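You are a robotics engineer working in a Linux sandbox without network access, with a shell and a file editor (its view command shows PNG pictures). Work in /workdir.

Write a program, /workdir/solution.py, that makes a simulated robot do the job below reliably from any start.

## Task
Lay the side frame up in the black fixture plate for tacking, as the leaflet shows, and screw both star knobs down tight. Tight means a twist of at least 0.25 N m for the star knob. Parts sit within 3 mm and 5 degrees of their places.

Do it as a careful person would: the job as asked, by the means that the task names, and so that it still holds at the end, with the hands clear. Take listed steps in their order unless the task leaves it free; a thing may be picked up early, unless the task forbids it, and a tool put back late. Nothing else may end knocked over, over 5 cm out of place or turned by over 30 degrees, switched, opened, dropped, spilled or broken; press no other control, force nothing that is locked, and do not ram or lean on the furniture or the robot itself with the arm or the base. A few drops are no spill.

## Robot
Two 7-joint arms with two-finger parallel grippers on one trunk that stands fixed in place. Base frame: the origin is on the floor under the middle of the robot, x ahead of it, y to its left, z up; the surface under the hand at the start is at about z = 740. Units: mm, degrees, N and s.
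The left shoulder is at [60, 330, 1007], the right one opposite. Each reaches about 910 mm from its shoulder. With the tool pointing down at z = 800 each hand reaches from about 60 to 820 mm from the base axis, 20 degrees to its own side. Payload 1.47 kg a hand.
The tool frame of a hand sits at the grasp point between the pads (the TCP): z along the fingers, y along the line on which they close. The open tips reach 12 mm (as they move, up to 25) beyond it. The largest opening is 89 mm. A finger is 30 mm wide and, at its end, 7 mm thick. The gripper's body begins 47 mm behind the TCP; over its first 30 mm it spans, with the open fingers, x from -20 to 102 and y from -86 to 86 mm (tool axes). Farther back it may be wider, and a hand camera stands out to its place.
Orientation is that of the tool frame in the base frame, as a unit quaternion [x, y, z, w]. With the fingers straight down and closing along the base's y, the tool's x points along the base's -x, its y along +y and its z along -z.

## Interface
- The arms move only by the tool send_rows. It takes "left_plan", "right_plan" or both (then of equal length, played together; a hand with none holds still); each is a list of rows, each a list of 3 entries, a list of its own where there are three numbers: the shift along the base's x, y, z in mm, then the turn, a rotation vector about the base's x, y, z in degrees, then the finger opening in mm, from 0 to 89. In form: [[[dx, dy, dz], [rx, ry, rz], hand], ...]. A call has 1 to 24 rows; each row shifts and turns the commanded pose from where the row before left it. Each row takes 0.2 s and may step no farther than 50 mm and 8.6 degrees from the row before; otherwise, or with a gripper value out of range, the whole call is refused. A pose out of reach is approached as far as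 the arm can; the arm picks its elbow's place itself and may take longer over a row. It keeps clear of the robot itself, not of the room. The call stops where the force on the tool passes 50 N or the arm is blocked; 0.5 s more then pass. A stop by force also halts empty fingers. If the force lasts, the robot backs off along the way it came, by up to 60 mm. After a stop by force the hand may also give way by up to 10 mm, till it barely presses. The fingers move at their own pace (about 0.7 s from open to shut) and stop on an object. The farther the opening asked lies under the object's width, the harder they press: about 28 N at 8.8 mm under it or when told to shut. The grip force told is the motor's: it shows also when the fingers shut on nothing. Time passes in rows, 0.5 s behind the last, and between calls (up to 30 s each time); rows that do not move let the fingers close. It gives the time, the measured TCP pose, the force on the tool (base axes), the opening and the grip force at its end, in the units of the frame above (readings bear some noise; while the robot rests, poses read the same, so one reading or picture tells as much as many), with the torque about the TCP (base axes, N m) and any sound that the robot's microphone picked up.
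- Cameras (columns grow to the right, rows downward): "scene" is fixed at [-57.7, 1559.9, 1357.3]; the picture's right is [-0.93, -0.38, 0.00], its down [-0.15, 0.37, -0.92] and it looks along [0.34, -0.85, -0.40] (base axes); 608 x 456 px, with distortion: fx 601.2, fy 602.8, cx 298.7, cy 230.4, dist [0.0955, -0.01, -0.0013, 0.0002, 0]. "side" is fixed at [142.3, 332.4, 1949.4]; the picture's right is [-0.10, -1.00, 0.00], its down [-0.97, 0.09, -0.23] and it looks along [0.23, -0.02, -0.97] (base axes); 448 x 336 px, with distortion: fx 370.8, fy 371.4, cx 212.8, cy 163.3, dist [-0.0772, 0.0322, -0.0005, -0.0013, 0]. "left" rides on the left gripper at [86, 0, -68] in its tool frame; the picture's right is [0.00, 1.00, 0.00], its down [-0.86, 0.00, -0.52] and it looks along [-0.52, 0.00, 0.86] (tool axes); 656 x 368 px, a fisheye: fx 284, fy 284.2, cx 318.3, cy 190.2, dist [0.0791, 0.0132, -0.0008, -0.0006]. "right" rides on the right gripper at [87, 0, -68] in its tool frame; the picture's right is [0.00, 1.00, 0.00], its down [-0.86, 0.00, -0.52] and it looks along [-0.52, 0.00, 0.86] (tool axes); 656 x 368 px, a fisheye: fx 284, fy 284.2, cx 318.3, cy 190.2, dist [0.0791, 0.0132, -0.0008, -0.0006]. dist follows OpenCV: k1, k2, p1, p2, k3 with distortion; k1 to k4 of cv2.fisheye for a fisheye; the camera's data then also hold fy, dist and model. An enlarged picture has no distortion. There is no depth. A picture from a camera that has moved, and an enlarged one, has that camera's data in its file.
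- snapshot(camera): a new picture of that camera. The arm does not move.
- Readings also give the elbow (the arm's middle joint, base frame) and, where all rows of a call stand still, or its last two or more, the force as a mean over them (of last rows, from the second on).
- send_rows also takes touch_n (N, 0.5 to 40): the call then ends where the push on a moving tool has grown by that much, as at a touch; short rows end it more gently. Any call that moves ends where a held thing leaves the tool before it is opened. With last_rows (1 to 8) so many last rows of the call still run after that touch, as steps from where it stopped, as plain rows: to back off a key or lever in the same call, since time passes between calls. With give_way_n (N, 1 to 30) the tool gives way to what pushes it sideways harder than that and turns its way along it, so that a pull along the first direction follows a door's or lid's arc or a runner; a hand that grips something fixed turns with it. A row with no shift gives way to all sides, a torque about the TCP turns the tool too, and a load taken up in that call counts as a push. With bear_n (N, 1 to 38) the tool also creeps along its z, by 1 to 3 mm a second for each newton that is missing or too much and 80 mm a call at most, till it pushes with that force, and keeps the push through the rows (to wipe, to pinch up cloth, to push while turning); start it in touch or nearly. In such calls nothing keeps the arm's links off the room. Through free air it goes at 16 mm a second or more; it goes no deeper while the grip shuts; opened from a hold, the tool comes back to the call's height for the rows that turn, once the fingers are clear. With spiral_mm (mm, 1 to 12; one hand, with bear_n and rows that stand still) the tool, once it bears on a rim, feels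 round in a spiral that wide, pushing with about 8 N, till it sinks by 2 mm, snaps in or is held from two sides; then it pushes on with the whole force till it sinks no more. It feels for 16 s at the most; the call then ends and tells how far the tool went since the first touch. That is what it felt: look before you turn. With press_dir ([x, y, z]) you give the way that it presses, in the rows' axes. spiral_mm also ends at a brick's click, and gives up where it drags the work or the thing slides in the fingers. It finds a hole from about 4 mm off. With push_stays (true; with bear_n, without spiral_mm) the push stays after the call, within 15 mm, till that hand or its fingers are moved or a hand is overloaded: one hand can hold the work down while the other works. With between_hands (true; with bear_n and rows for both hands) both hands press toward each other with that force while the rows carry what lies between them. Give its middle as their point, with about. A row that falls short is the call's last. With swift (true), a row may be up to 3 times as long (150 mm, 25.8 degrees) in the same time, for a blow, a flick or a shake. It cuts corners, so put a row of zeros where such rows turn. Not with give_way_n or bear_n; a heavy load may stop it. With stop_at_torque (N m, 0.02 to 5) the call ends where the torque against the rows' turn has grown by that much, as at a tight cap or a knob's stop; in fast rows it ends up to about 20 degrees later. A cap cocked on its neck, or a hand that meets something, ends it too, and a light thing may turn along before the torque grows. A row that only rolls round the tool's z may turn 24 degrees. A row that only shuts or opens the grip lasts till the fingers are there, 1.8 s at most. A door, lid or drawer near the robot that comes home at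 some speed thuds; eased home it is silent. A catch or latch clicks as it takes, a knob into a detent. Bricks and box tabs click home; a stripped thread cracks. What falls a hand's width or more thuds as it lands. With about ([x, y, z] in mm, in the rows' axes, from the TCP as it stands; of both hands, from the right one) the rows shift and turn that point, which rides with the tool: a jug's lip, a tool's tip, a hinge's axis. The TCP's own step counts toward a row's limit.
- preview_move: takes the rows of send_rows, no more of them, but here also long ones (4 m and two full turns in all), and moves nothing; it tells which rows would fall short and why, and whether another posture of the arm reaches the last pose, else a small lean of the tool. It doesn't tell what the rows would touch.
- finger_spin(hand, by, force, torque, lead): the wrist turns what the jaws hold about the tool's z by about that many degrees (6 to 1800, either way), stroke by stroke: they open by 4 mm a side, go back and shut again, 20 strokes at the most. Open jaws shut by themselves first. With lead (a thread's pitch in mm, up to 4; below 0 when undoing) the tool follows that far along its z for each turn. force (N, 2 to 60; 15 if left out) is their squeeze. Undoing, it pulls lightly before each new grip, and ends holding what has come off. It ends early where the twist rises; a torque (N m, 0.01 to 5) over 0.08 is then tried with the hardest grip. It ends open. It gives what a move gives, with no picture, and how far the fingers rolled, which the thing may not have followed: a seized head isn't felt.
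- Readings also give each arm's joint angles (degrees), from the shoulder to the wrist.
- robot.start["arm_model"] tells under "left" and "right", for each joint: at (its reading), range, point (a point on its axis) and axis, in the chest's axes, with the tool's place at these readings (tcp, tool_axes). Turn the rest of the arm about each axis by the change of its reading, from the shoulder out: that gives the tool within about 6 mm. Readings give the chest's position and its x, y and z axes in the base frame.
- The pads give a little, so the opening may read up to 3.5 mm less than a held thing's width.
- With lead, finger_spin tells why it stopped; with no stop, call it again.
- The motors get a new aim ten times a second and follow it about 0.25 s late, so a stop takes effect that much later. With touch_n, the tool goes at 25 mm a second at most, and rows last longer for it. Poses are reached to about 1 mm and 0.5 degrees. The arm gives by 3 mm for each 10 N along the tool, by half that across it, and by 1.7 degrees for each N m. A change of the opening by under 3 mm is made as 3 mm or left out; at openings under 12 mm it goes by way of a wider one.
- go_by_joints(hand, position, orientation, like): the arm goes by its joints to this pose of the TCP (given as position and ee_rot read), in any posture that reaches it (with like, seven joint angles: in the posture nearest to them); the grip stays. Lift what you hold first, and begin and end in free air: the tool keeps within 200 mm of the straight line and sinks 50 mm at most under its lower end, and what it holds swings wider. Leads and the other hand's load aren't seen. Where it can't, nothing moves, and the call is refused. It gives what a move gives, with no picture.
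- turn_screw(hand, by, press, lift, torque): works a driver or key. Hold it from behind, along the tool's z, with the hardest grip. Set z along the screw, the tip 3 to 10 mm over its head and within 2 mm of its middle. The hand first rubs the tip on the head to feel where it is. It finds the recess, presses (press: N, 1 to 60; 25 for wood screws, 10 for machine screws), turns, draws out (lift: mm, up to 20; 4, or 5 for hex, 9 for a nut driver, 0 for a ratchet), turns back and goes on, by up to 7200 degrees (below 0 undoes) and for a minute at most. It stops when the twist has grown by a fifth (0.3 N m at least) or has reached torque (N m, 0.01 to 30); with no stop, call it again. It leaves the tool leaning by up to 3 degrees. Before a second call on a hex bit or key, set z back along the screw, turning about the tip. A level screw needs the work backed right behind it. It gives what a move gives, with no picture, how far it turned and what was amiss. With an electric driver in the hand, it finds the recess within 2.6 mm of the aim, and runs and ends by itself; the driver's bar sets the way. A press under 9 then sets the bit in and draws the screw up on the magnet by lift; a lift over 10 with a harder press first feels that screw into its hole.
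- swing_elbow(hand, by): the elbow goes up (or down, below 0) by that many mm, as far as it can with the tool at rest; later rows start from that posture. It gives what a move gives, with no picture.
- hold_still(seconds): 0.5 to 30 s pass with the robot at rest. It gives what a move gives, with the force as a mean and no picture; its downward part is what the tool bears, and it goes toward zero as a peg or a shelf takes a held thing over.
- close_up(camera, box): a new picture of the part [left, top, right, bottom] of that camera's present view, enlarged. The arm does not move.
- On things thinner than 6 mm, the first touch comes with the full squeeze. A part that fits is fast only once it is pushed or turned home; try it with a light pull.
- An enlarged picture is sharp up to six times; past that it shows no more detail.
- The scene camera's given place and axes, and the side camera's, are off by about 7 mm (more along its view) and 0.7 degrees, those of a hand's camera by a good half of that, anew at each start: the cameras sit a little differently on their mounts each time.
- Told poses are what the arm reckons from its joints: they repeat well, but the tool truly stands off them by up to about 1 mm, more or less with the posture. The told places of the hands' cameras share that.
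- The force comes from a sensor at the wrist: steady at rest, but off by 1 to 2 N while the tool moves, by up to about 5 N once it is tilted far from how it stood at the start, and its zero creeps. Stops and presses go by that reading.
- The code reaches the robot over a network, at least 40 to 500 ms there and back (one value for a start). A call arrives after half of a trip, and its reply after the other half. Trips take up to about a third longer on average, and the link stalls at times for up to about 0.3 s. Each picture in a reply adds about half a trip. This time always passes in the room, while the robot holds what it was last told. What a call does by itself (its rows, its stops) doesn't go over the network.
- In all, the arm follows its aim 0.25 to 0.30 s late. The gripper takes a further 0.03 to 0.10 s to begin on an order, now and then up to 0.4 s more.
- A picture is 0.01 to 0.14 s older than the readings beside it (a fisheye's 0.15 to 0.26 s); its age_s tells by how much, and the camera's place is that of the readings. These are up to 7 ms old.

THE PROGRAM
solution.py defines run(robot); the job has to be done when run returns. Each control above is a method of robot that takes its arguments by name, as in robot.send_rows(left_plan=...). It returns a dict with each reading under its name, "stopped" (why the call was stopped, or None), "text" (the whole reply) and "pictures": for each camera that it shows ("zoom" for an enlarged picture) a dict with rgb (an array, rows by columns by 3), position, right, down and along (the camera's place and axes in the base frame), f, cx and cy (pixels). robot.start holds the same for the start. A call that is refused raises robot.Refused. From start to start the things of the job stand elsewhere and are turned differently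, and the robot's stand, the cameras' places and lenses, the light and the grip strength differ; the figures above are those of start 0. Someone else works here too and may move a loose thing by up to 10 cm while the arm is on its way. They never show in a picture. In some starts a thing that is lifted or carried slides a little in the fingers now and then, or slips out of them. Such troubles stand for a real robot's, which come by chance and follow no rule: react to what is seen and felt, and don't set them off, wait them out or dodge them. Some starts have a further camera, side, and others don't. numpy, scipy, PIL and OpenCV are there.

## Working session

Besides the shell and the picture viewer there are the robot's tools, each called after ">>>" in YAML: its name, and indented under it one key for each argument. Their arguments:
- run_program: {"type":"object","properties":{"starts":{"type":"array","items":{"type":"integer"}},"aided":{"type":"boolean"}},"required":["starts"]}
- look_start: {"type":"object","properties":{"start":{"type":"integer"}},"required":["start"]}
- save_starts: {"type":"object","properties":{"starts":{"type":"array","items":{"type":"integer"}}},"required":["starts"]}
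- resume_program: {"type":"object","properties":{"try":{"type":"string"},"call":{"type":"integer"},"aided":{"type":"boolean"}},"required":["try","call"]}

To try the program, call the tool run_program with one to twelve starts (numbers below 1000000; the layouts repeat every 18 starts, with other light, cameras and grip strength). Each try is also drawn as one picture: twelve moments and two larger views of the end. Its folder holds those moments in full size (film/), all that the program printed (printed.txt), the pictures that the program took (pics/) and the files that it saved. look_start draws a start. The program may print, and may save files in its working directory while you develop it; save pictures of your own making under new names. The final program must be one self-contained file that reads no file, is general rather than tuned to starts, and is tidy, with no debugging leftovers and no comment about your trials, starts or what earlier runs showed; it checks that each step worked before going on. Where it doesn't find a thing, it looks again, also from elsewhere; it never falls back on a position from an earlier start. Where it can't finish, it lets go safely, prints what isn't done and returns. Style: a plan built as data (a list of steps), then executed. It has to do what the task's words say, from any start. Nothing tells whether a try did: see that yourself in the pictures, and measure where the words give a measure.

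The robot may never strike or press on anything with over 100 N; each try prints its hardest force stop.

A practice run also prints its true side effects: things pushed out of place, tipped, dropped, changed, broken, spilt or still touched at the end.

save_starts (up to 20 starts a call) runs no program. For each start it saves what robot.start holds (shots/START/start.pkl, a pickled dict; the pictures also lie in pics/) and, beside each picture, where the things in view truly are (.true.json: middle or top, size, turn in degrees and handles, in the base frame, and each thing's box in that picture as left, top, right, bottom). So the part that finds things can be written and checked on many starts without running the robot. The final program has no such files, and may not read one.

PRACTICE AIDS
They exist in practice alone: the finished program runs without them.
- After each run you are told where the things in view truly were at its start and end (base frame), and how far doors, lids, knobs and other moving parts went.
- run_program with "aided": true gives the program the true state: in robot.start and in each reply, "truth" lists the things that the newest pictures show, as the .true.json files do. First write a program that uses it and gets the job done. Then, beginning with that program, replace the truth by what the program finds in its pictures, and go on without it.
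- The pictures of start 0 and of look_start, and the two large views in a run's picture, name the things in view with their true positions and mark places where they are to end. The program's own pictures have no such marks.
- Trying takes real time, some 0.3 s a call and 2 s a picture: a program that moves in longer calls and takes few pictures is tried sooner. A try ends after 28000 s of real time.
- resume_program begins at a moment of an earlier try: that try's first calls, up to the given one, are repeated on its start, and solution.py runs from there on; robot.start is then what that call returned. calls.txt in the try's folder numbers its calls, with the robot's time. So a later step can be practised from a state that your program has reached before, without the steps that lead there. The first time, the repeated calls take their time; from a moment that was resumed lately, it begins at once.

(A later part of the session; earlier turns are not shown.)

```bash
cd /workdir; grep -v "     \. \|VIEW" runs/012_start18/trace.txt | cut -c1-170 | head -120
```

```text
[107|51] FIND pin rack [(530.0, -28.0, -90.0)] [0.77]
[107|51] FIND rail [(414.0, 727.0, -1.0), (390.0, 816.0, -8.0)] [0.8, 0.77, 0.17, 0.16, 0.15, 0.13]
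[107|51] FIND cross tube [(280.0, 54.0, -24.0), (255.0, -173.0, -69.0), (317.0, -35.0, 5.0)] [0.94, 0.88, 0.81, 0.24, 0.24, 0.21]
[107|51] FIND gusset [(587.0, 533.0, 135.0), (271.0, 283.0, -18.0), (255.0, 576.0, -4.0), (425.0, 515.0, 131.0)] [0.78, 0.76, 0.72, 0.71, 0.25, 0.2]
[107|51] FIND clamp bar [(418.0, -4.0, 85.0), (472.0, -56.0, 87.0)] [0.94, 0.92, 0.27, 0.24, 0.21, 0.18]
[107|51] FIND collar [(459.0, 650.0, -0.0), (285.0, 375.0, -0.0)] [0.92, 0.88, 0.19, 0.14, 0.1, 0.1]
[107|51] FIND star knob [(303.0, 450.0, -32.0), (285.0, 168.0, 19.0)] [0.92, 0.88, 0.23, 0.2, 0.14, 0.13]
[107|51] FIND pin [(360.0, -90.0, -0.0), (377.0, -134.0, -0.0), (642.0, 15.0, -0.0), (651.0, -134.0, -0.0)] [0.89, 0.86, 0.8, 0.74, 0.15, 0.11]
[107|51] SURVEY [array([455.8, 299.5, 740. ,   0.1,   0. ]), array([454.2, 299.2, 740. ,   0. ,   0. ])] [array([-3.24,  2.39, -3.72,  0.51,  0.47,  0.22]), array([ 0.37,
[107|51] STEP pin at (80, 140) on the plate
[107|51] CHOOSE left direct 0.0 pick [642.3  15.4 802.8 150.    0. ] 21 put [ 535.7  439.5  809.8 -164.9    0. ] 21
[138|56] FIT refit PIN view 16 d [1.12 0.37 0.   0.   0.   0.  ] sup [0.75 1.  ]
[138|56] CHOOSE left direct 0.0 pick [643.4  15.8 802.8 150.    0. ] 21 put [ 535.7  439.5  809.8 -164.9    0. ] 21
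[142|58] FIT refit PIN view 17 d [ 0.02 -0.27  0.    0.    0.    0.  ] sup [0.64 1.  ]
[159|66] FIT measure_load PIN view 18 d [-1.58  0.34  0.53 -0.21  1.84  0.  ] sup [0.62 0.58]
[170|72] LOWER pin True off [-0.28 -0.2  -0.39  0.12  0.23 -0.11] F [-0.1  0.3  0.2]
[182|79] FIT check PIN view 19 d [-0.09 -0.04  0.    0.    0.   -0.  ] sup [0.5 1. ]
[182|79] STEP pin at (80, -140) on the plate
[182|79] CHOOSE left direct 0.1 pick [ 376.6 -133.6  802.8  120.     0. ] 21 put [536.  159.5 809.8 150.1   0. ] 21
[191|83] FIT refit PIN view 20 d [1.11 0.36 0.   0.   0.   0.  ] sup [0.78 1.  ]
[191|83] CHOOSE left direct 0.1 pick [ 377.7 -133.2  802.8  120.     0. ] 21 put [536.  159.5 809.8 150.1   0. ] 21
[195|85] FIT refit PIN view 21 d [-0.01 -0.17  0.    0.    0.    0.  ] sup [0.61 1.  ]
[210|92] FIT measure_load PIN view 22 d [-3.65  0.47  2.62 -0.05  4.93 -0.  ] sup [0.61 0.64]
[220|99] FIT measure_load PIN view 23 d [-0.08 -0.5  -0.55 -0.11  0.68  0.02] sup [0.68 0.61]
[227|102] FIT measure_load PIN view 24 d [ 0.08  0.16 -0.89 -0.1   1.44  0.  ] sup [0.77 0.61]
[227|102] LOWER pin True off [-1.56  0.12 -0.9   0.08  1.9   0.11] F [-1.7  0.8  4.6]
[236|107] FIT check PIN view 25 d [0.01 0.21 0.   0.   0.   0.  ] sup [0.67 1.  ]
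[236|107] STEP pin at (-80, 140) on the plate
[236|107] CHOOSE left direct 0.1 pick [360.2 -89.8 802.8 120.    0. ] 21 put [ 375.7  439.4  809.8 -164.9    0. ] 21
[241|109] FIT refit PIN view 26 d [1.3  0.01 0.   0.   0.   0.  ] sup [0.78 1.  ]
[241|109] CHOOSE left direct 0.1 pick [361.5 -89.8 802.8 120.    0. ] 21 put [ 375.7  439.4  809.8 -164.9    0. ] 21
[244|111] FIT refit PIN view 27 d [-0.14  0.12  0.    0.    0.    0.  ] sup [0.72 1.  ]
[264|121] FIT measure_load PIN view 28 d [-0.14  0.22 -0.16 -0.35  1.12  0.  ] sup [0.55 0.61]
[270|123] LOWER pin True off [-0.88 -0.05  0.06 -0.11  0.26  0.  ] F [-0.2  0.6  1. ]
[282|130] FIT check PIN view 29 d [ 0.32  0.37  0.    0.    0.   -0.  ] sup [0.64 1.  ]
[282|130] STEP pin at (-80, -140) on the plate
[282|130] CHOOSE left direct 5.1 pick [ 649.4 -132.1  805.9  135.    15. ] 21 put [373.8 160.7 812.9 150.1  15. ] 21
[289|132] FIT refit PIN view 30 d [1.09 0.29 0.   0.   0.   0.  ] sup [0.72 1.  ]
[289|132] CHOOSE left direct 5.1 pick [ 650.5 -131.8  805.9  135.    15. ] 21 put [373.8 160.7 812.9 150.1  15. ] 21
[291|134] FIT refit PIN view 31 d [ 0.04 -0.03  0.    0.    0.    0.  ] sup [0.58 1.  ]
[310|144] FIT measure_load PIN view 32 d [-2.31  0.23  2.28 -0.04  2.17 -0.01] sup [0.65 0.56]
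[320|151] FIT measure_load PIN view 33 d [-0.57 -0.25  0.5  -0.1   0.26 -0.02] sup [0.65 0.56]
[320|151] LOWER pin True off [-0.11  0.27 -3.24  0.25  0.2  -0.41] F [-1.4  1.1  2.7]
[328|156] FIT check PIN view 34 d [-0.34  0.46  0.    0.    0.    0.  ] sup [0.64 1.  ]
[328|156] STEP rail at (80, 0) on the plate
[328|156] CHOOSE left direct 0.7 pick [413.6 727.4 782.  178.7   0. ] 51 put [535.8 299.5 815.   90.1   0. ] 51
[337|160] FIT refit RAIL view 35 d [0.3  0.02 0.   0.   0.   0.11] sup [0.78 1.  ]
[337|160] CHOOSE left direct 0.7 pick [413.9 727.4 782.  178.8   0. ] 51 put [535.8 299.5 815.   90.1   0. ] 51
[340|162] FIT refit RAIL view 36 d [-0.1   0.26  0.    0.    0.   -0.13] sup [0.84 0.63]
[356|170] FIT measure_load RAIL view 37 d [-0.   -0.4  -0.47  0.01  0.14 -0.01] sup [0.89 0.16]
[372|177] LOWER rail True off [ 0.2  -0.29  0.47 -0.17  0.14 -0.2 ] F [-0.5  0.3 -2.8]
[382|184] FIT check RAIL view 38 d [ 0.66 -0.39  0.    0.    0.   -0.17] sup [0.71 1.  ]
[382|184] STEP rail at (-80, 0) on the plate
[382|184] CHOOSE left direct 0.8 pick [390.4 816.4 782.  171.9   0. ] 51 put [375.8 299.4 815.   90.1   0. ] 51
[387|186] FIT refit RAIL view 39 d [-0.48 -0.72  0.    0.    0.   -0.1 ] sup [0.76 1.  ]
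[387|186] CHOOSE left direct 0.8 pick [389.8 815.8 782.  171.8   0. ] 51 put [375.8 299.4 815.   90.1   0. ] 51
[390|188] FIT refit RAIL view 40 d [ 0.52 -0.15  0.    0.    0.   -0.04] sup [0.88 0.63]
[406|195] FIT measure_load RAIL view 41 d [ 0.   -0.16 -0.94  0.01 -0.08  0.01] sup [1.   0.16]
[422|202] LOWER rail True off [-0.67 -0.75  0.74 -0.17 -0.08 -0.06] F [-0.3  0.3 -3.9]
[428|207] FIT check RAIL view 42 d [-0.69 -0.99  0.    0.    0.   -0.03] sup [0.74 1.  ]
[428|207] STEP cross tube at (0, 140) on the plate
[428|207] CHOOSE left direct 0.1 pick [ 254.9 -173.1  784.   110.8    0. ] 51 put [ 455.7  439.5  817.  -179.9    0. ] 51
[436|211] FIT refit TUBE view 43 d [ 0.33  1.    0.    0.    0.   -0.24] sup [0.92 1.  ]
[436|211] CHOOSE left direct 0.1 pick [ 256.  -173.   784.   110.6    0. ] 51 put [ 455.7  439.5  817.  -179.9    0. ] 51
[439|213] FIT refit TUBE view 44 d [-0.66 -0.31  0.    0.    0.    0.11] sup [0.89 1.  ]
[460|224] FIT measure_load TUBE view 45 d [ 0.24  0.53 -2.06 -0.42  1.49 -0.31] sup [0.81 0.79]
[474|231] FIT measure_load TUBE view 46 d [ 1.23  0.15  0.78 -0.01 -2.23  0.2 ] sup [0.65 0.79]
[493|233] LOWER cross tube True off [ 1.04  0.34  0.17  1.35 -1.77  0.64] F [ 0.5  0.1 -0.6]
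[503|240] FIT check TUBE view 47 d [ 1.84 -0.56  0.    0.    0.    0.75] sup [0.72 1.  ]
[503|240] STEP cross tube at (0, 0) on the plate
[503|240] CHOOSE left direct 6.5 pick [258.5  63.8 786.6 155.9  12. ] 51 put [ 432.   299.4  819.6 -179.9   12. ] 51
[511|244] FIT refit TUBE view 48 d [-0.33 -0.25  0.    0.    0.    0.29] sup [0.94 1.  ]
[511|244] CHOOSE left direct 6.5 pick [258.1  63.6 786.6 156.2  12. ] 51 put [ 432.   299.4  819.6 -179.9   12. ] 51
[514|246] FIT refit TUBE view 49 d [-0.27  0.02  0.    0.    0.   -0.1 ] sup [0.9 1. ]
[527|252] FIT measure_load TUBE view 50 d [-0.56  0.21 -4.51 -0.03 -0.09  0.03] sup [0.71 0.81]
[531|255] FIT measure_load TUBE view 51 d [ 1.    0.42  3.99 -0.07  0.3  -0.09] sup [0.88 0.82]
[538|257] LOWER cross tube True off [-1.99  0.02  0.36  0.18  0.39  0.67] F [-0.3  0.2 -0.3]
[548|264] FIT check TUBE view 52 d [-1.09  0.13  0.    0.    0.    0.33] sup [0.81 1.  ]
[548|264] STEP cross tube at (0, -140) on the plate
[548|264] CHOOSE left direct 0.8 pick [ 316.7  -34.7  784.  -175.     0. ] 51 put [ 456.   159.5  817.  -179.9    0. ] 51
[556|268] FIT refit TUBE view 53 d [ 1.33  0.28 -0.    0.    0.    0.16] sup [0.9 1. ]
[556|268] CHOOSE left direct 0.8 pick [ 318.   -34.3  784.  -174.8    0. ] 51 put [ 456.   159.5  817.  -179.9    0. ] 51
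[559|270] FIT refit TUBE view 54 d [-0.36 -0.08  0.    0.    0.    0.02] sup [0.92 1.  ]
[574|278] FIT measure_load TUBE view 55 d [ 1.01  0.4  -1.9  -0.58  1.93 -0.14] sup [0.81 0.79]
[582|281] FIT measure_load TUBE view 56 d [ 1.11  0.01  0.98 -0.04 -1.73  0.27] sup [0.77 0.79]
[582|281] LOWER cross tube True off [-0.99  0.8   1.54  0.28 -1.18 -0.28] F [-0.4  0.6 -0.3]
[592|288] FIT check TUBE view 57 d [-0.81  0.56  0.    0.    0.    0.14] sup [0.69 1.  ]
[592|288] STEP gusset at (80, 140) on the plate
[592|288] CHOOSE left direct 5.9 pick [ 404.4  539.6  770.1 -139.3    0. ] 15 put [513.2 417.  843.1 -44.9   0. ] 15
[596|290] FIT refit GUSSET view 58 d [-0.46  0.14  0.    0.    0.   -0.13] sup [0.68 1.  ]
[596|290] CHOOSE left direct 5.9 pick [ 404.6  539.2  770.1 -139.4    0. ] 15 put [513.2 417.  843.1 -44.9   0. ] 15
[599|292] FIT refit GUSSET view 59 d [0.28 0.18 0.   0.   0.   0.02] sup [0.68 1.  ]
[618|302] FIT measure_load GUSSET view 60 d [-0.12  0.13 -2.    0.59  0.29  0.2 ] sup [0.81 0.61]
[628|308] FIT measure_load GUSSET view 61 d [-0.25  0.02 -0.28  0.07  0.15 -0.16] sup [0.69 0.61]
[648|311] FIT measure_load GUSSET view 62 d [-0.    0.29 -0.74  0.26  0.58  0.05] sup [0.62 0.64]
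[648|311] LOWER gusset False off [ 0.09  1.21  3.14 -0.29  0.35  2.16] F [-0.7  1.1  0.2]
[650|313] FIT measure_load GUSSET view 63 d [-0.07 -0.27  0.73 -0.   -0.04  0.01] sup [0.8  0.61]
[661|320] FIT measure_load GUSSET view 64 d [-0.3  -0.14 -0.74  0.01 -0.02  0.03] sup [0.73 0.6 ]
[680|323] FIT measure_load GUSSET view 65 d [-0.27  0.39 -0.11 -0.   -0.16 -0.09] sup [0.69 0.66]
[680|323] LOWER gusset False off [-0.77  1.68  2.86 -0.24 -0.19 -0.47] F [-1.1  0.8  0.2]
[683|325] FIT measure_load GUSSET view 66 d [ 0.69  0.    0.72 -0.11  0.24  0.01] sup [0.78 0.66]
[690|329] FIT measure_load GUSSET view 67 d [-0.34  0.01 -0.47  0.13  0.07  0.08] sup [0.71 0.64]
[710|332] FIT measure_load GUSSET view 68 d [ 0.    0.08 -0.12  0.02  0.37 -0.1 ] sup [0.68 0.65]
[710|332] LOWER gusset False off [-2.43  2.08  3.36 -0.26 -0.31 -0.72] F [-2.5 -0.2  0.5]
[712|334] FIT measure_load GUSSET view 69 d [-0.01 -0.45  0.49 -0.18  0.23  0.14] sup [0.79 0.61]
[723|341] FIT measure_load GUSSET view 70 d [ 0.19  0.52 -0.75  0.1  -0.05 -0.  ] sup [0.65 0.71]
[743|344] FIT measure_load GUSSET view 71 d [-0.19 -0.34  0.05  0.02 -0.02 -0.08] sup [0.66 0.61]
[743|344] LOWER gusset False off [ 2.04 -0.8   2.67  0.02  0.23  3.03] F [ 1.5 -0.4 -0.1]
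[746|345] RECOVER the gusset did not go home
[753|348] FIT measure_load GUSSET view 72 d [ 0.66  0.7  -0.16  0.07  0.29 -0.03] sup [0.78 0.73]
[762|355] FIT measure_load GUSSET view 73 d [ 0.18 -0.18 -0.24 -0.05  0.09  0.09] sup [0.79 0.71]
[762|355] LOWER gusset False off [ 0.44 -0.95  2.76 -0.52  0.23 -0.01] F [-0.3  0.2  0. ]
[764|357] FIT measure_load GUSSET view 74 d [-0.28  0.06  0.01  0.1   0.45  0.  ] sup [0.7  0.71]
[772|364] FIT measure_load GUSSET view 75 d [ 0.13  0.19  0.07  0.06 -0.39 -0.01] sup [0.73 0.73]
[772|364] LOWER gusset False off [-0.4  -0.22  3.19  0.08 -0.11  0.02] F [-0.2 -0.1  0.9]
[774|366] FIT measure_load GUSSET view 76 d [ 0.45  0.18 -0.49  0.12  0.34 -0.08] sup [0.7  0.72]
[783|373] FIT measure_load GUSSET view 77 d [-0.29 -0.44  0.5  -0.05 -0.04  0.06] sup [0.72 0.71]
[783|373] LOWER gusset False off [ 0.6   0.04  3.31  0.06 -0.02 -0.1 ] F [0.1 0.  0.8]
[785|375] FIT measure_load GUSSET view 78 d [-0.07  0.44 -0.45 -0.03  0.17  0.01] sup [0.7  0.71]
[794|382] FIT measure_load GUSSET view 79 d [-0.11 -0.18  0.75 -0.1  -0.4  -0.14] sup [0.74 0.73]
```

```bash
cd /workdir && cat build.sh && cat src/a_geom.py src/b_parts.py
```

```text
#!/bin/bash
# build.sh [final] : concatenates src/ into solution.py
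cd /workdir
if [ "$1" = final ]; then cat src/[a-y]_*.py > solution.py; else cat src/[a-z]_*.py > solution.py; fi
mkdir -p tmp/b && cd tmp/b && python3 -c "import runpy; runpy.run_path('/workdir/solution.py')" && wc -l /workdir/solution.py
"""Lays the side frame up in the fixture plate and screws both star knobs down.

The hand cameras survey the bench and are calibrated on the plate. Each part is
then looked at closely, gripped, measured in the fingers over its place, felt
home and checked. The left hand places everything; what it cannot take straight
from above is first set down within its reach. Units: mm, degrees, N.
"""
from contextlib import suppress
from dataclasses import dataclass
from functools import cached_property, lru_cache
from itertools import islice, product

import cv2
import numpy as np
from scipy import ndimage
from scipy.optimize import least_squares
from scipy.spatial.transform import Rotation

BENCH = 740.0
PLATE_TOP = BENCH + 25.0


class Trouble(Exception):
    """A step did not work; it may be tried again."""


class Lost(Trouble):
    """A part is not where it was thought to be, but probably near that pose."""

    def __init__(self, message, where):
        super().__init__(message)
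        self.where = where


# ---------------------------------------------------------------- geometry

def frame(x=0.0, y=0.0, z=0.0, yaw=0.0, pitch=0.0, roll=0.0):
    """A 4 x 4 pose: turned about x, then y, then z, then shifted."""
    pose = np.eye(4)
    if yaw or pitch or roll:
        pose[:3, :3] = Rotation.from_euler("ZYX", [yaw, pitch, roll], degrees=True).as_matrix()
    pose[:3, 3] = x, y, z
    return pose


def nudge(six):
    """The pose given by a shift and a rotation vector."""
    pose = np.eye(4)
    pose[:3, :3] = Rotation.from_rotvec(six[3:], degrees=True).as_matrix()
    pose[:3, 3] = six[:3]
    return pose


def turn_of(matrix):
    return Rotation.from_matrix(matrix[:3, :3]).as_rotvec(degrees=True)


def apply(pose, points):
    return np.asarray(points, float) @ pose[:3, :3].T + pose[:3, 3]


def raised(pose, height):
    return frame(z=height) @ pose


def heading(pose):
    """The turn about the vertical, read from the pose's y axis."""
    return np.degrees(np.arctan2(-pose[0, 1], pose[1, 1]))


def lean(pose):
    """The angle between the pose's z axis and the vertical, up or down."""
    return np.degrees(np.arccos(min(1.0, abs(pose[2, 2]))))


def wrap(angle, period=360.0):
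    return (angle + period / 2) % period - period / 2


def apart(a, b):
    """The level distance between two poses."""
    return np.linalg.norm(a[:2, 3] - b[:2, 3])


inverse = np.linalg.inv
DOWN = frame(pitch=180)


def pointing_down(x, y, z, yaw, tilt=0.0):
    """A tool pose; a positive tilt lifts the camera and turns its view downward."""
    return frame(x, y, z, yaw) @ DOWN @ frame(pitch=tilt)



# ---------------------------------------------------------------- parts

def oblong(length, width, x=0.0, y=0.0):
    return np.array([[-1, -1], [1, -1], [1, 1], [-1, 1]]) * [length / 2, width / 2] + [x, y]


def disc(radius, x=0.0, y=0.0, count=24):
    """A polygon whose sides touch the circle."""
    angle = np.arange(count) * 2 * np.pi / count
    return radius / np.cos(np.pi / count) * np.c_[np.cos(angle), np.sin(angle)] + [x, y]


def rim(outline, z, side=0, pose=np.eye(4)):
    """Edge points of an outline, each with its direction and the way from which it shows.

    It shows from above (side 0), or only where the wall under it faces the
    camera (1) or is turned away from it (-1).
    """
    rows = []
    for a, b in zip(outline, np.roll(outline, -1, axis=0)):
        length = np.linalg.norm(b - a)
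        dx, dy = (b - a) / length
        facing = [side * dy, -side * dx, 0] if side else [0, 0, 1]
        count = int(np.clip(length / 3, 1, 24))
        rows += [[[*(a + (b - a) * (k + 0.5) / count), z], [dx, dy, 0], facing] for k in range(count)]
    return moved(pose, np.array(rows))


def moved(pose, edges):
    edges = edges @ pose[:3, :3].T
    edges[:, 0] += pose[:3, 3]
    return edges


def prism(outline, bottom, top):
    return np.array([[x, y, z] for z in (bottom, top) for x, y in outline])


@dataclass(eq=False)
class Shape:
    """How a thing looks and what room it takes; its origin lies on what it stands on."""
    name: str
    colour: str
    level: float             # height of the faces that show this colour from above
    faces: list              # their outlines; one that lies inside another is a hole
    edges: list
    solids: list
    period: float = 180.0    # the turn after which it looks the same; 0 if it is round

    def __post_init__(self):
        self.edges = np.vstack(self.edges)
        self.corners = np.vstack(self.solids)
        self.radius = np.linalg.norm(self.corners[:, :2], axis=1).max()


@dataclass(eq=False)
class Thing:
    shape: Shape
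    pose: np.ndarray


SEATS = (140, 0, -140)
STUDS = (62, -62)
CORNERS = ((1, 1), (1, -1), (-1, 1), (-1, -1))
PLATE = Shape(
    "fixture plate", "yellow", 33, [oblong(80, 44, 0, y) for y in SEATS],
    [rim(oblong(230, 380), 25, -1)] + [rim(oblong(80, 41, 0, y), 33) for y in SEATS]
    + [rim(disc(6.25, x, y, 12), 25) for x in (80, -80) for y in range(-140, 141, 70)],
    [prism(oblong(230, 380), 0, 25)] + [prism(oblong(80, 41, 0, y), 25, 33) for y in SEATS]
    + [prism(oblong(36, 54, 0, y), 25, 45) for y in SEATS]
    + [prism(disc(7, 102 * x, 177 * y, 8), 25, 32) for x, y in CORNERS]
    + [prism(disc(radius, 0, y, 8), 25, top) for y in STUDS for radius, top in ((10, 34), (5, 109))])
RACK = Shape("pin rack", "blue", 20, [oblong(190, 30)], [rim(oblong(190, 30), 20)],
             [prism(oblong(190, 30), 0, 23)])
LEAFLET = Shape("leaflet", "metal", 8, [oblong(10, 420, 5)],
                [rim(oblong(297, 420, 148.5), 0, pose=frame(pitch=-61))],
                [prism(oblong(220 - z / 2.1, 430, 105 + z / 4.2), 0, z + 10) for z in range(0, 270, 10)])
COLUMN = Shape("arm's column", "", 0, [], [rim(disc(65), 0)], [prism(disc(65), 0, 360)])

PIN = Shape("pin", "metal", 26, [disc(11)], [rim(disc(10.6), 26), rim(disc(2.5, count=12), 84)],
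            [prism(disc(11, count=8), 0, 26), prism(disc(5, count=8), 26, 84)], 0)
RAIL = Shape("rail", "metal", 40, [oblong(318, 36)],
             [rim(oblong(317.4, 36), 40), rim(disc(5.36, 140), 40), rim(disc(5.36, -140), 40)],
             [prism(oblong(320, 40), 0, 40)])
TUBE = Shape("cross tube", "metal", 40, [oblong(117, 36)], [rim(oblong(116.4, 36), 40)],
             [prism(oblong(119, 40), 0, 40)])
BLANK = np.array([[-20, -20], [60, -20], [60, -12], [-12, 60], [-20, 60]]) @ frame(yaw=-45)[:2, :2].T
GUSSET = Shape("gusset", "metal", 3, [BLANK, disc(5.4)],
               [rim(BLANK, 3), rim(disc(5.4), 3), rim(oblong(4, 70, 31.9), 22)],
               [prism(BLANK, 0, 3), prism(oblong(4, 70, 31.9), 0, 22)], 360)
BAR = Shape("clamp bar", "red", 14, [oblong(190, 22), disc(5.5)],
            [rim(oblong(190, 22), 14), rim(disc(5.5), 14)], [prism(oblong(190, 22), 0, 14)])
COLLAR = Shape("collar", "yellow", 12, [disc(12.2)],
               [rim(disc(11.9), 12), rim(disc(6.1), 12)], [prism(disc(12.5, count=8), 0, 12)], 0)
STAR = disc(1, count=48) * (19.2 + 1.8 * np.cos(np.arange(48) * np.pi / 4))[:, None]
KNOB = Shape("star knob", "yellow", 24, [disc(5)],
             [rim(disc(5), 24), rim(STAR, 23, -1), rim(STAR, 11, 1)],
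             [prism(disc(20.5, count=12), 0, 24)], 60)
```

```bash
cd /workdir && cat src/c_view.py
```

```text
# ---------------------------------------------------------------- pictures

EYE = frame(86, 0, -68)
GREEN = np.array([80.0, 125.0, 100.0])


def fingertip(opening):
    """How far the tips reach beyond the TCP."""
    return np.interp(opening, [0, 20, 40, 60, 75, 89], [24.5, 25.2, 24, 21, 17, 12])


def gripper(opening):
    """The hand as boxes in the tool frame: the two fingers first, then the rest."""
    tip, half = fingertip(opening), opening / 2
    boxes = [prism(oblong(30, thick, 0, side * (half + thick / 2 - inward)), tip - back, tip - front)
             for side in (1, -1)
             for thick, inward, front, back in ((7, 0, 0, 9), (13, 0, 9, 40), (18, 0, 40, 52),
                                                (32, 0, 52, 60), (45, 4, 60, 85))]
    return boxes + [prism(oblong(60, 100, 5), -120, -47), prism(oblong(80, 50, 72), -100, -60),
                    prism(oblong(30, 70, -42), -120, -80), prism(oblong(100, 100), -290, -120)]


def ramp(value, low, high):
    return np.clip((value - low) / (high - low), 0, 1)


def sample(image, pixels):
    pixels = pixels.astype(np.float32)
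    return cv2.remap(image, pixels[..., 0], pixels[..., 1], cv2.INTER_LINEAR)


class View:
    """An enlarged picture of a hand camera, with the place that it was taken from."""

    def __init__(self, picture, tool, opening, mount):
        self.rgb = picture["rgb"].astype(np.float32)
        self.focal, self.centre = picture["f"], np.array([picture["cx"], picture["cy"]])
        self.told = frame(*picture["position"])
        axes = np.transpose([picture["right"], picture["down"], picture["along"]])
        self.told[:3, :3] = Rotation.from_matrix(axes).as_matrix()
        self.tool, self.opening = tool, opening
        self.tone = cv2.GaussianBlur(16 * np.sqrt(self.rgb + 4), (0, 0), 0.8)
        self.remount(mount)

    def remount(self, mount):
        """Applies the error of the camera's seat on the hand, and masks the hand out."""
        self.pose = self.mounted(mount)
        clear = np.pad(np.ones(np.subtract(self.rgb.shape[:2], 8), np.float32), 4)
        for box in gripper(self.opening)[:11]:
            box = np.c_[box[:, :2], np.maximum(box[:, 2], -70)]
            outline = cv2.convexHull(self.project(apply(self.tool, box)).astype(np.int32))
            cv2.fillConvexPoly(clear, outline, 0)
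        self.clear = clear

    def mounted(self, mount):
        eye = self.tool @ EYE
        return eye @ nudge(mount) @ inverse(eye) @ self.told

    def project(self, points, pose=None):
        pose = self.pose if pose is None else pose
        local = (points - pose[:3, 3]) @ pose[:3, :3]
        return local[..., :2] / np.maximum(local[..., 2:], 5) * self.focal + self.centre

    def trace(self, edges):
        """The edges' pixels, their normals in the picture, and which of them are in sight."""
        pixels = self.project(edges[:, 0])
        along = self.project(edges[:, 0] + 0.1 * edges[:, 1]) - pixels
        along /= np.maximum(np.linalg.norm(along, axis=1, keepdims=True), 1e-9)
        shown = np.sum((self.pose[:3, 3] - edges[:, 0]) * edges[:, 2], axis=1) > 0
        return pixels, along[:, ::-1] * [1, -1], shown & (sample(self.clear, pixels[None])[0] > 0.9)

    def match(self, edges, reach):
        """The pixels to which the edges snap within reach, their normals, and which were found."""
        pixels, normals, shown = self.trace(edges)
        steps = np.arange(-reach - 1, reach + 1.1, 0.5)
        lines = pixels[:, None] + steps[:, None] * normals[:, None]
        profile = sum(sample(self.tone, lines + k * normals[:, None, ::-1] * [1, -1]) for k in (-1.5, 0, 1.5))
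        slope, steps = np.linalg.norm(profile[:, 2:] - profile[:, :-2], axis=2) / 3, steps[1:-1]
        best = np.argmax((slope * np.exp(-0.5 * (steps / reach) ** 2))[:, 1:-1], axis=1) + 1
        before, peak, after = (slope[np.arange(len(best)), best + k] for k in (-1, 0, 1))
        found = shown & (peak >= before) & (peak >= after) & (peak > 5)
        offset = steps[best] + 0.25 * found * (before - after) / np.minimum(before - 2 * peak + after, -1e-6)
        return pixels + offset[:, None] * normals, normals, found

    def contrast(self, edges, poses):
        """How well the edges lie on the picture's own, for each of many poses."""
        pixels = self.project(np.einsum("pij,ej->pei", poses[:, :3, :3], edges[:, 0]) + poses[:, None, :3, 3])
        _, normals, shown = self.trace(moved(poses[len(poses) // 2], edges))
        slope = np.linalg.norm(sample(self.tone, pixels + 1.5 * normals)
                               - sample(self.tone, pixels - 1.5 * normals), axis=2)
        return np.sum(slope / (slope + 30) * (sample(self.clear, pixels) > 0.9) * shown, axis=1)

    @cached_property
    def colours(self):
        """Soft masks of the colours, after balancing the picture on the green bench."""
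        rgb = cv2.GaussianBlur(self.rgb, (0, 0), 0.8) + 6
        r, g, b = np.moveaxis(rgb, 2, 0)
        glare = ramp(np.minimum(r, g), 235, 255)
        bench = (g > 1.22 * r) & (g > 1.04 * b) & (b > 0.8 * r) & (g > 45)
        if bench.mean() > 0.02:
            tint = GREEN / np.median(rgb[bench], axis=0)
            rgb = rgb * (tint + (tint[1] - tint) * ramp(rgb.min(axis=2, keepdims=True), 215, 250))
        r, g, b = np.moveaxis(np.log(rgb), 2, 0)
        r, b = r - g, b - g
        grey = ramp(r, -0.30, -0.18) * ramp(r, 0.28, 0.18) * ramp(b, -0.40, -0.28) * ramp(b, 0.32, 0.2)
        return {"metal": grey * ramp(np.exp(g), 85, 125),
                "red": ramp(r, 0.2, 0.36) * ramp(np.exp(g + r), 40, 60) * ramp(b, -0.5, -0.3),
                "yellow": ramp(b - 0.3 * glare, -0.35, -0.6) * ramp(r, -0.3, -0.15) * ramp(np.exp(g), 50, 80),
                "blue": ramp(b, 0.25, 0.45),
                "green": ramp(r, -0.22, -0.32) * ramp(b, 0.1, -0.02),
                "glare": glare}


def fit(views, edges, pose, spread, about=None):
    """Moves a pose till its edges lie on the pictures' edges.

    spread tells how far it may shift along and turn about the axes of the frame
    about (its own, if none is given).
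    """
    about = pose if about is None else about
    spread, back = np.array(spread, float), inverse(about) @ pose
    free = np.flatnonzero(spread)
    scale = views[0].focal / np.linalg.norm(pose[:3, 3] - views[0].pose[:3, 3])
    arm = np.linalg.norm(moved(back, edges)[:, 0], axis=1).mean()
    counts = np.minimum(spread * np.repeat([1, np.radians(arm)], 3) * scale // 2.5, 9).astype(int)
    grid = np.array(list(product(*(np.arange(-n, n + 1) * s / max(n, 1) for n, s in zip(counts, spread)))))
    poses = np.tile(np.eye(4), (len(grid), 1, 1))
    poses[:, :3, :3], poses[:, :3, 3] = Rotation.from_rotvec(grid[:, 3:], degrees=True).as_matrix(), grid[:, :3]
    score = sum(view.contrast(edges, about @ poses @ back) for view in views)
    six = grid[np.argmax(score * (1 - 0.03 * np.sum((grid[:, free] / spread[free]) ** 2, axis=1)))]

    def posed(values):
        six[free] = values
        return about @ nudge(six) @ back

    def misses(values, matches):
        points = apply(posed(values), edges[:, 0])
        return np.concatenate([values / spread[free]] + [
            np.sum((view.project(points) - pixels) * normals, axis=1)[found]
            for view, (pixels, normals, found) in zip(views, matches)])

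    values = six[free]
    for reach in (4, 2.5, 2):
        matches = [view.match(moved(posed(values), edges), reach) for view in views]
        values = least_squares(misses, values, args=(matches,), loss="cauchy", f_scale=reach / 4, max_nfev=12).x
    return posed(values)


def support(views, edges, pose):
    """The share of the edges in sight that the pictures bear out, and the share that is in sight."""
    edges = moved(pose, edges)
    shown = np.array([view.trace(edges)[2] for view in views])
    borne = []
    for view in views:
        pixels, _, found = view.match(edges, 3)
        borne.append(found & (np.linalg.norm(pixels - view.project(edges[:, 0]), axis=1) < 1.2))
    return np.sum(borne) / max(shown.sum(), 1), shown.any(axis=0).mean()


class Chart:
    """A level grid over a part of the bench; rows run along x, columns along y."""

    def __init__(self, low, high, step=1.5):
        self.low, self.step = np.array(low, float), step
        self.size = tuple(np.ceil((high - self.low) / step).astype(int))

    def cells(self, points):
        return (np.asarray(points)[..., :2] - self.low) / self.step

    def paint(self, image, points, value):
        outline = cv2.convexHull(np.round(16 * self.cells(points)[:, ::-1]).astype(np.int32))
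        return cv2.fillConvexPoly(image, outline, float(value), cv2.LINE_8, 4)

    def picture(self, views, colour, z):
        """The colour's mask as all views together show it at this height, and where they show anything."""
        points = np.dstack([*(np.indices(self.size) * self.step + self.low[:, None, None]), np.full(self.size, z)])
        total, weight = np.zeros((2, *self.size), np.float32)
        for view in views:
            pixels, eye = view.project(points), view.pose[:3, 3]
            steep = (eye[2] - z) / np.linalg.norm(points - eye, axis=2)
            share = sample(view.clear, pixels) * steep ** 8
            if colour != "metal":
                share *= 1 - 0.95 * sample(view.colours["glare"], pixels)
            total += share * sample(view.colours[colour], pixels)
            weight += share
        return total / np.maximum(weight, 1e-6), weight > 1e-3


def stencil(shape, yaw, step):
    """Weights that give the mean over the shape's faces less the mean over a band round them."""
    half = np.ceil((np.linalg.norm(np.vstack(shape.faces), axis=1).max() + 8) / step) * step
    chart = Chart([-half] * 2, np.full(2, half + step / 2), step / 3)
    inside = np.zeros(np.add(chart.size, 1), np.float32)
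    for face in shape.faces:
        outline = face @ frame(yaw=yaw)[:2, :2].T + step / 3
        inside = np.abs(inside - chart.paint(np.zeros_like(inside), outline, 1))
    distance = cv2.distanceTransform((inside == 0).astype(np.uint8), cv2.DIST_L2, 3) * step / 3
    band = ((distance > 1) & (distance < 6)).astype(np.float32)
    count = int(round(2 * half / step)) + 1
    weights = cv2.resize(inside / inside.sum() - band / band.sum(), (count, count), interpolation=cv2.INTER_AREA)
    return 2 * weights / np.abs(weights).sum()


def candidates(views, shape, chart, base, taken):
    """Poses at which the views show the shape's colour in its outline, best first."""
    mask, _ = chart.picture(views, shape.colour, base + shape.level)
    for outline in taken:
        chart.paint(mask, outline, 0)
    turns = wrap(np.arange(0, shape.period, np.degrees(7 / shape.radius)), shape.period) if shape.period > 60 else [0]
    best, best_turn = np.full((2, *chart.size), -1, np.float32)
    for turn in turns:
        score = cv2.filter2D(mask, -1, stencil(shape, turn, chart.step), borderType=cv2.BORDER_CONSTANT)
        best_turn[score > best] = turn
        best = np.maximum(best, score)
    peaks = np.argwhere((best == ndimage.maximum_filter(best, 13)) & (best > 0.3))
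    return sorted(((float(best[i, j]), frame(*(chart.low + chart.step * np.array([i, j])), base, best_turn[i, j]))
                   for i, j in peaks), key=lambda peak: -peak[0])


def calibrate(views, plate):
    """The plate's pose, and the error of the camera's seat that makes all views of it agree."""
    def posed(values):
        return plate @ frame(values[0], values[1], 0, values[2])

    def misses(values, matches):
        points = apply(posed(values), PLATE.edges[:, 0])
        return np.concatenate([values[3:] / [6, 6, 6, 0.6, 0.6, 0.6]] + [
            np.sum((view.project(points, view.mounted(values[3:])) - pixels) * normals, axis=1)[found]
            for view, (pixels, normals, found) in zip(views, matches)])

    values = np.zeros(9)
    for spread, reach in ((16, 8), (12, 6), (6, 4), (3, 3), (1, 2)):
        poses = [fit([view], PLATE.edges, posed(values), [spread, spread, 0, 0, 0, spread / 8]) for view in views]
        poses = [fit([view], PLATE.edges, pose, [2, 2, spread, 0, 0, 0]) for view, pose in zip(views, poses)]
        matches = [view.match(moved(pose, PLATE.edges), reach) for view, pose in zip(views, poses)]
        values = least_squares(misses, values, args=(matches,), loss="cauchy", f_scale=reach / 2.5).x
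        for view in views:
            view.remount(values[3:])
    return posed(values), values[3:]


def likeness(view, shape, pose):
    """How much one view shows of the shape's colour inside its outline and not round it."""
    weights = stencil(shape, heading(pose), 1.5)
    half = 0.75 * (len(weights) - 1)
    chart = Chart(pose[:2, 3] - half, pose[:2, 3] + half + 0.75)
    return np.sum(weights * chart.picture([view], shape.colour, pose[2, 3] + shape.level)[0])


def leeway(shape, shift):
    """The spread for a fit of a thing that lies flat and is known to within shift."""
    turn = 0 if not shape.period else 30 if shape.period == 60 else np.degrees(1.3 * shift / shape.radius)
    return [shift, shift, 0, 0, 0, turn]


def examine(views, shape, pose):
    """The pose as the best of the nearest views shows it, and how sure that is (0 to 1)."""
    def worth(view):
        ray = view.pose[:3, 3] - pose[:3, 3]
        return view.trace(moved(pose, shape.edges))[2].mean() * ray[2] / np.linalg.norm(ray)

    results = []
    for view in sorted(views, key=worth)[-3:]:
        fitted = fit([view], shape.edges, pose, leeway(shape, 5))
        borne, shown = support([view], shape.edges, fitted)
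        results.append((borne * min(1, shown / 0.55) * min(1, likeness(view, shape, fitted) / 0.7), fitted))
    return max(results, key=lambda result: result[0])
```

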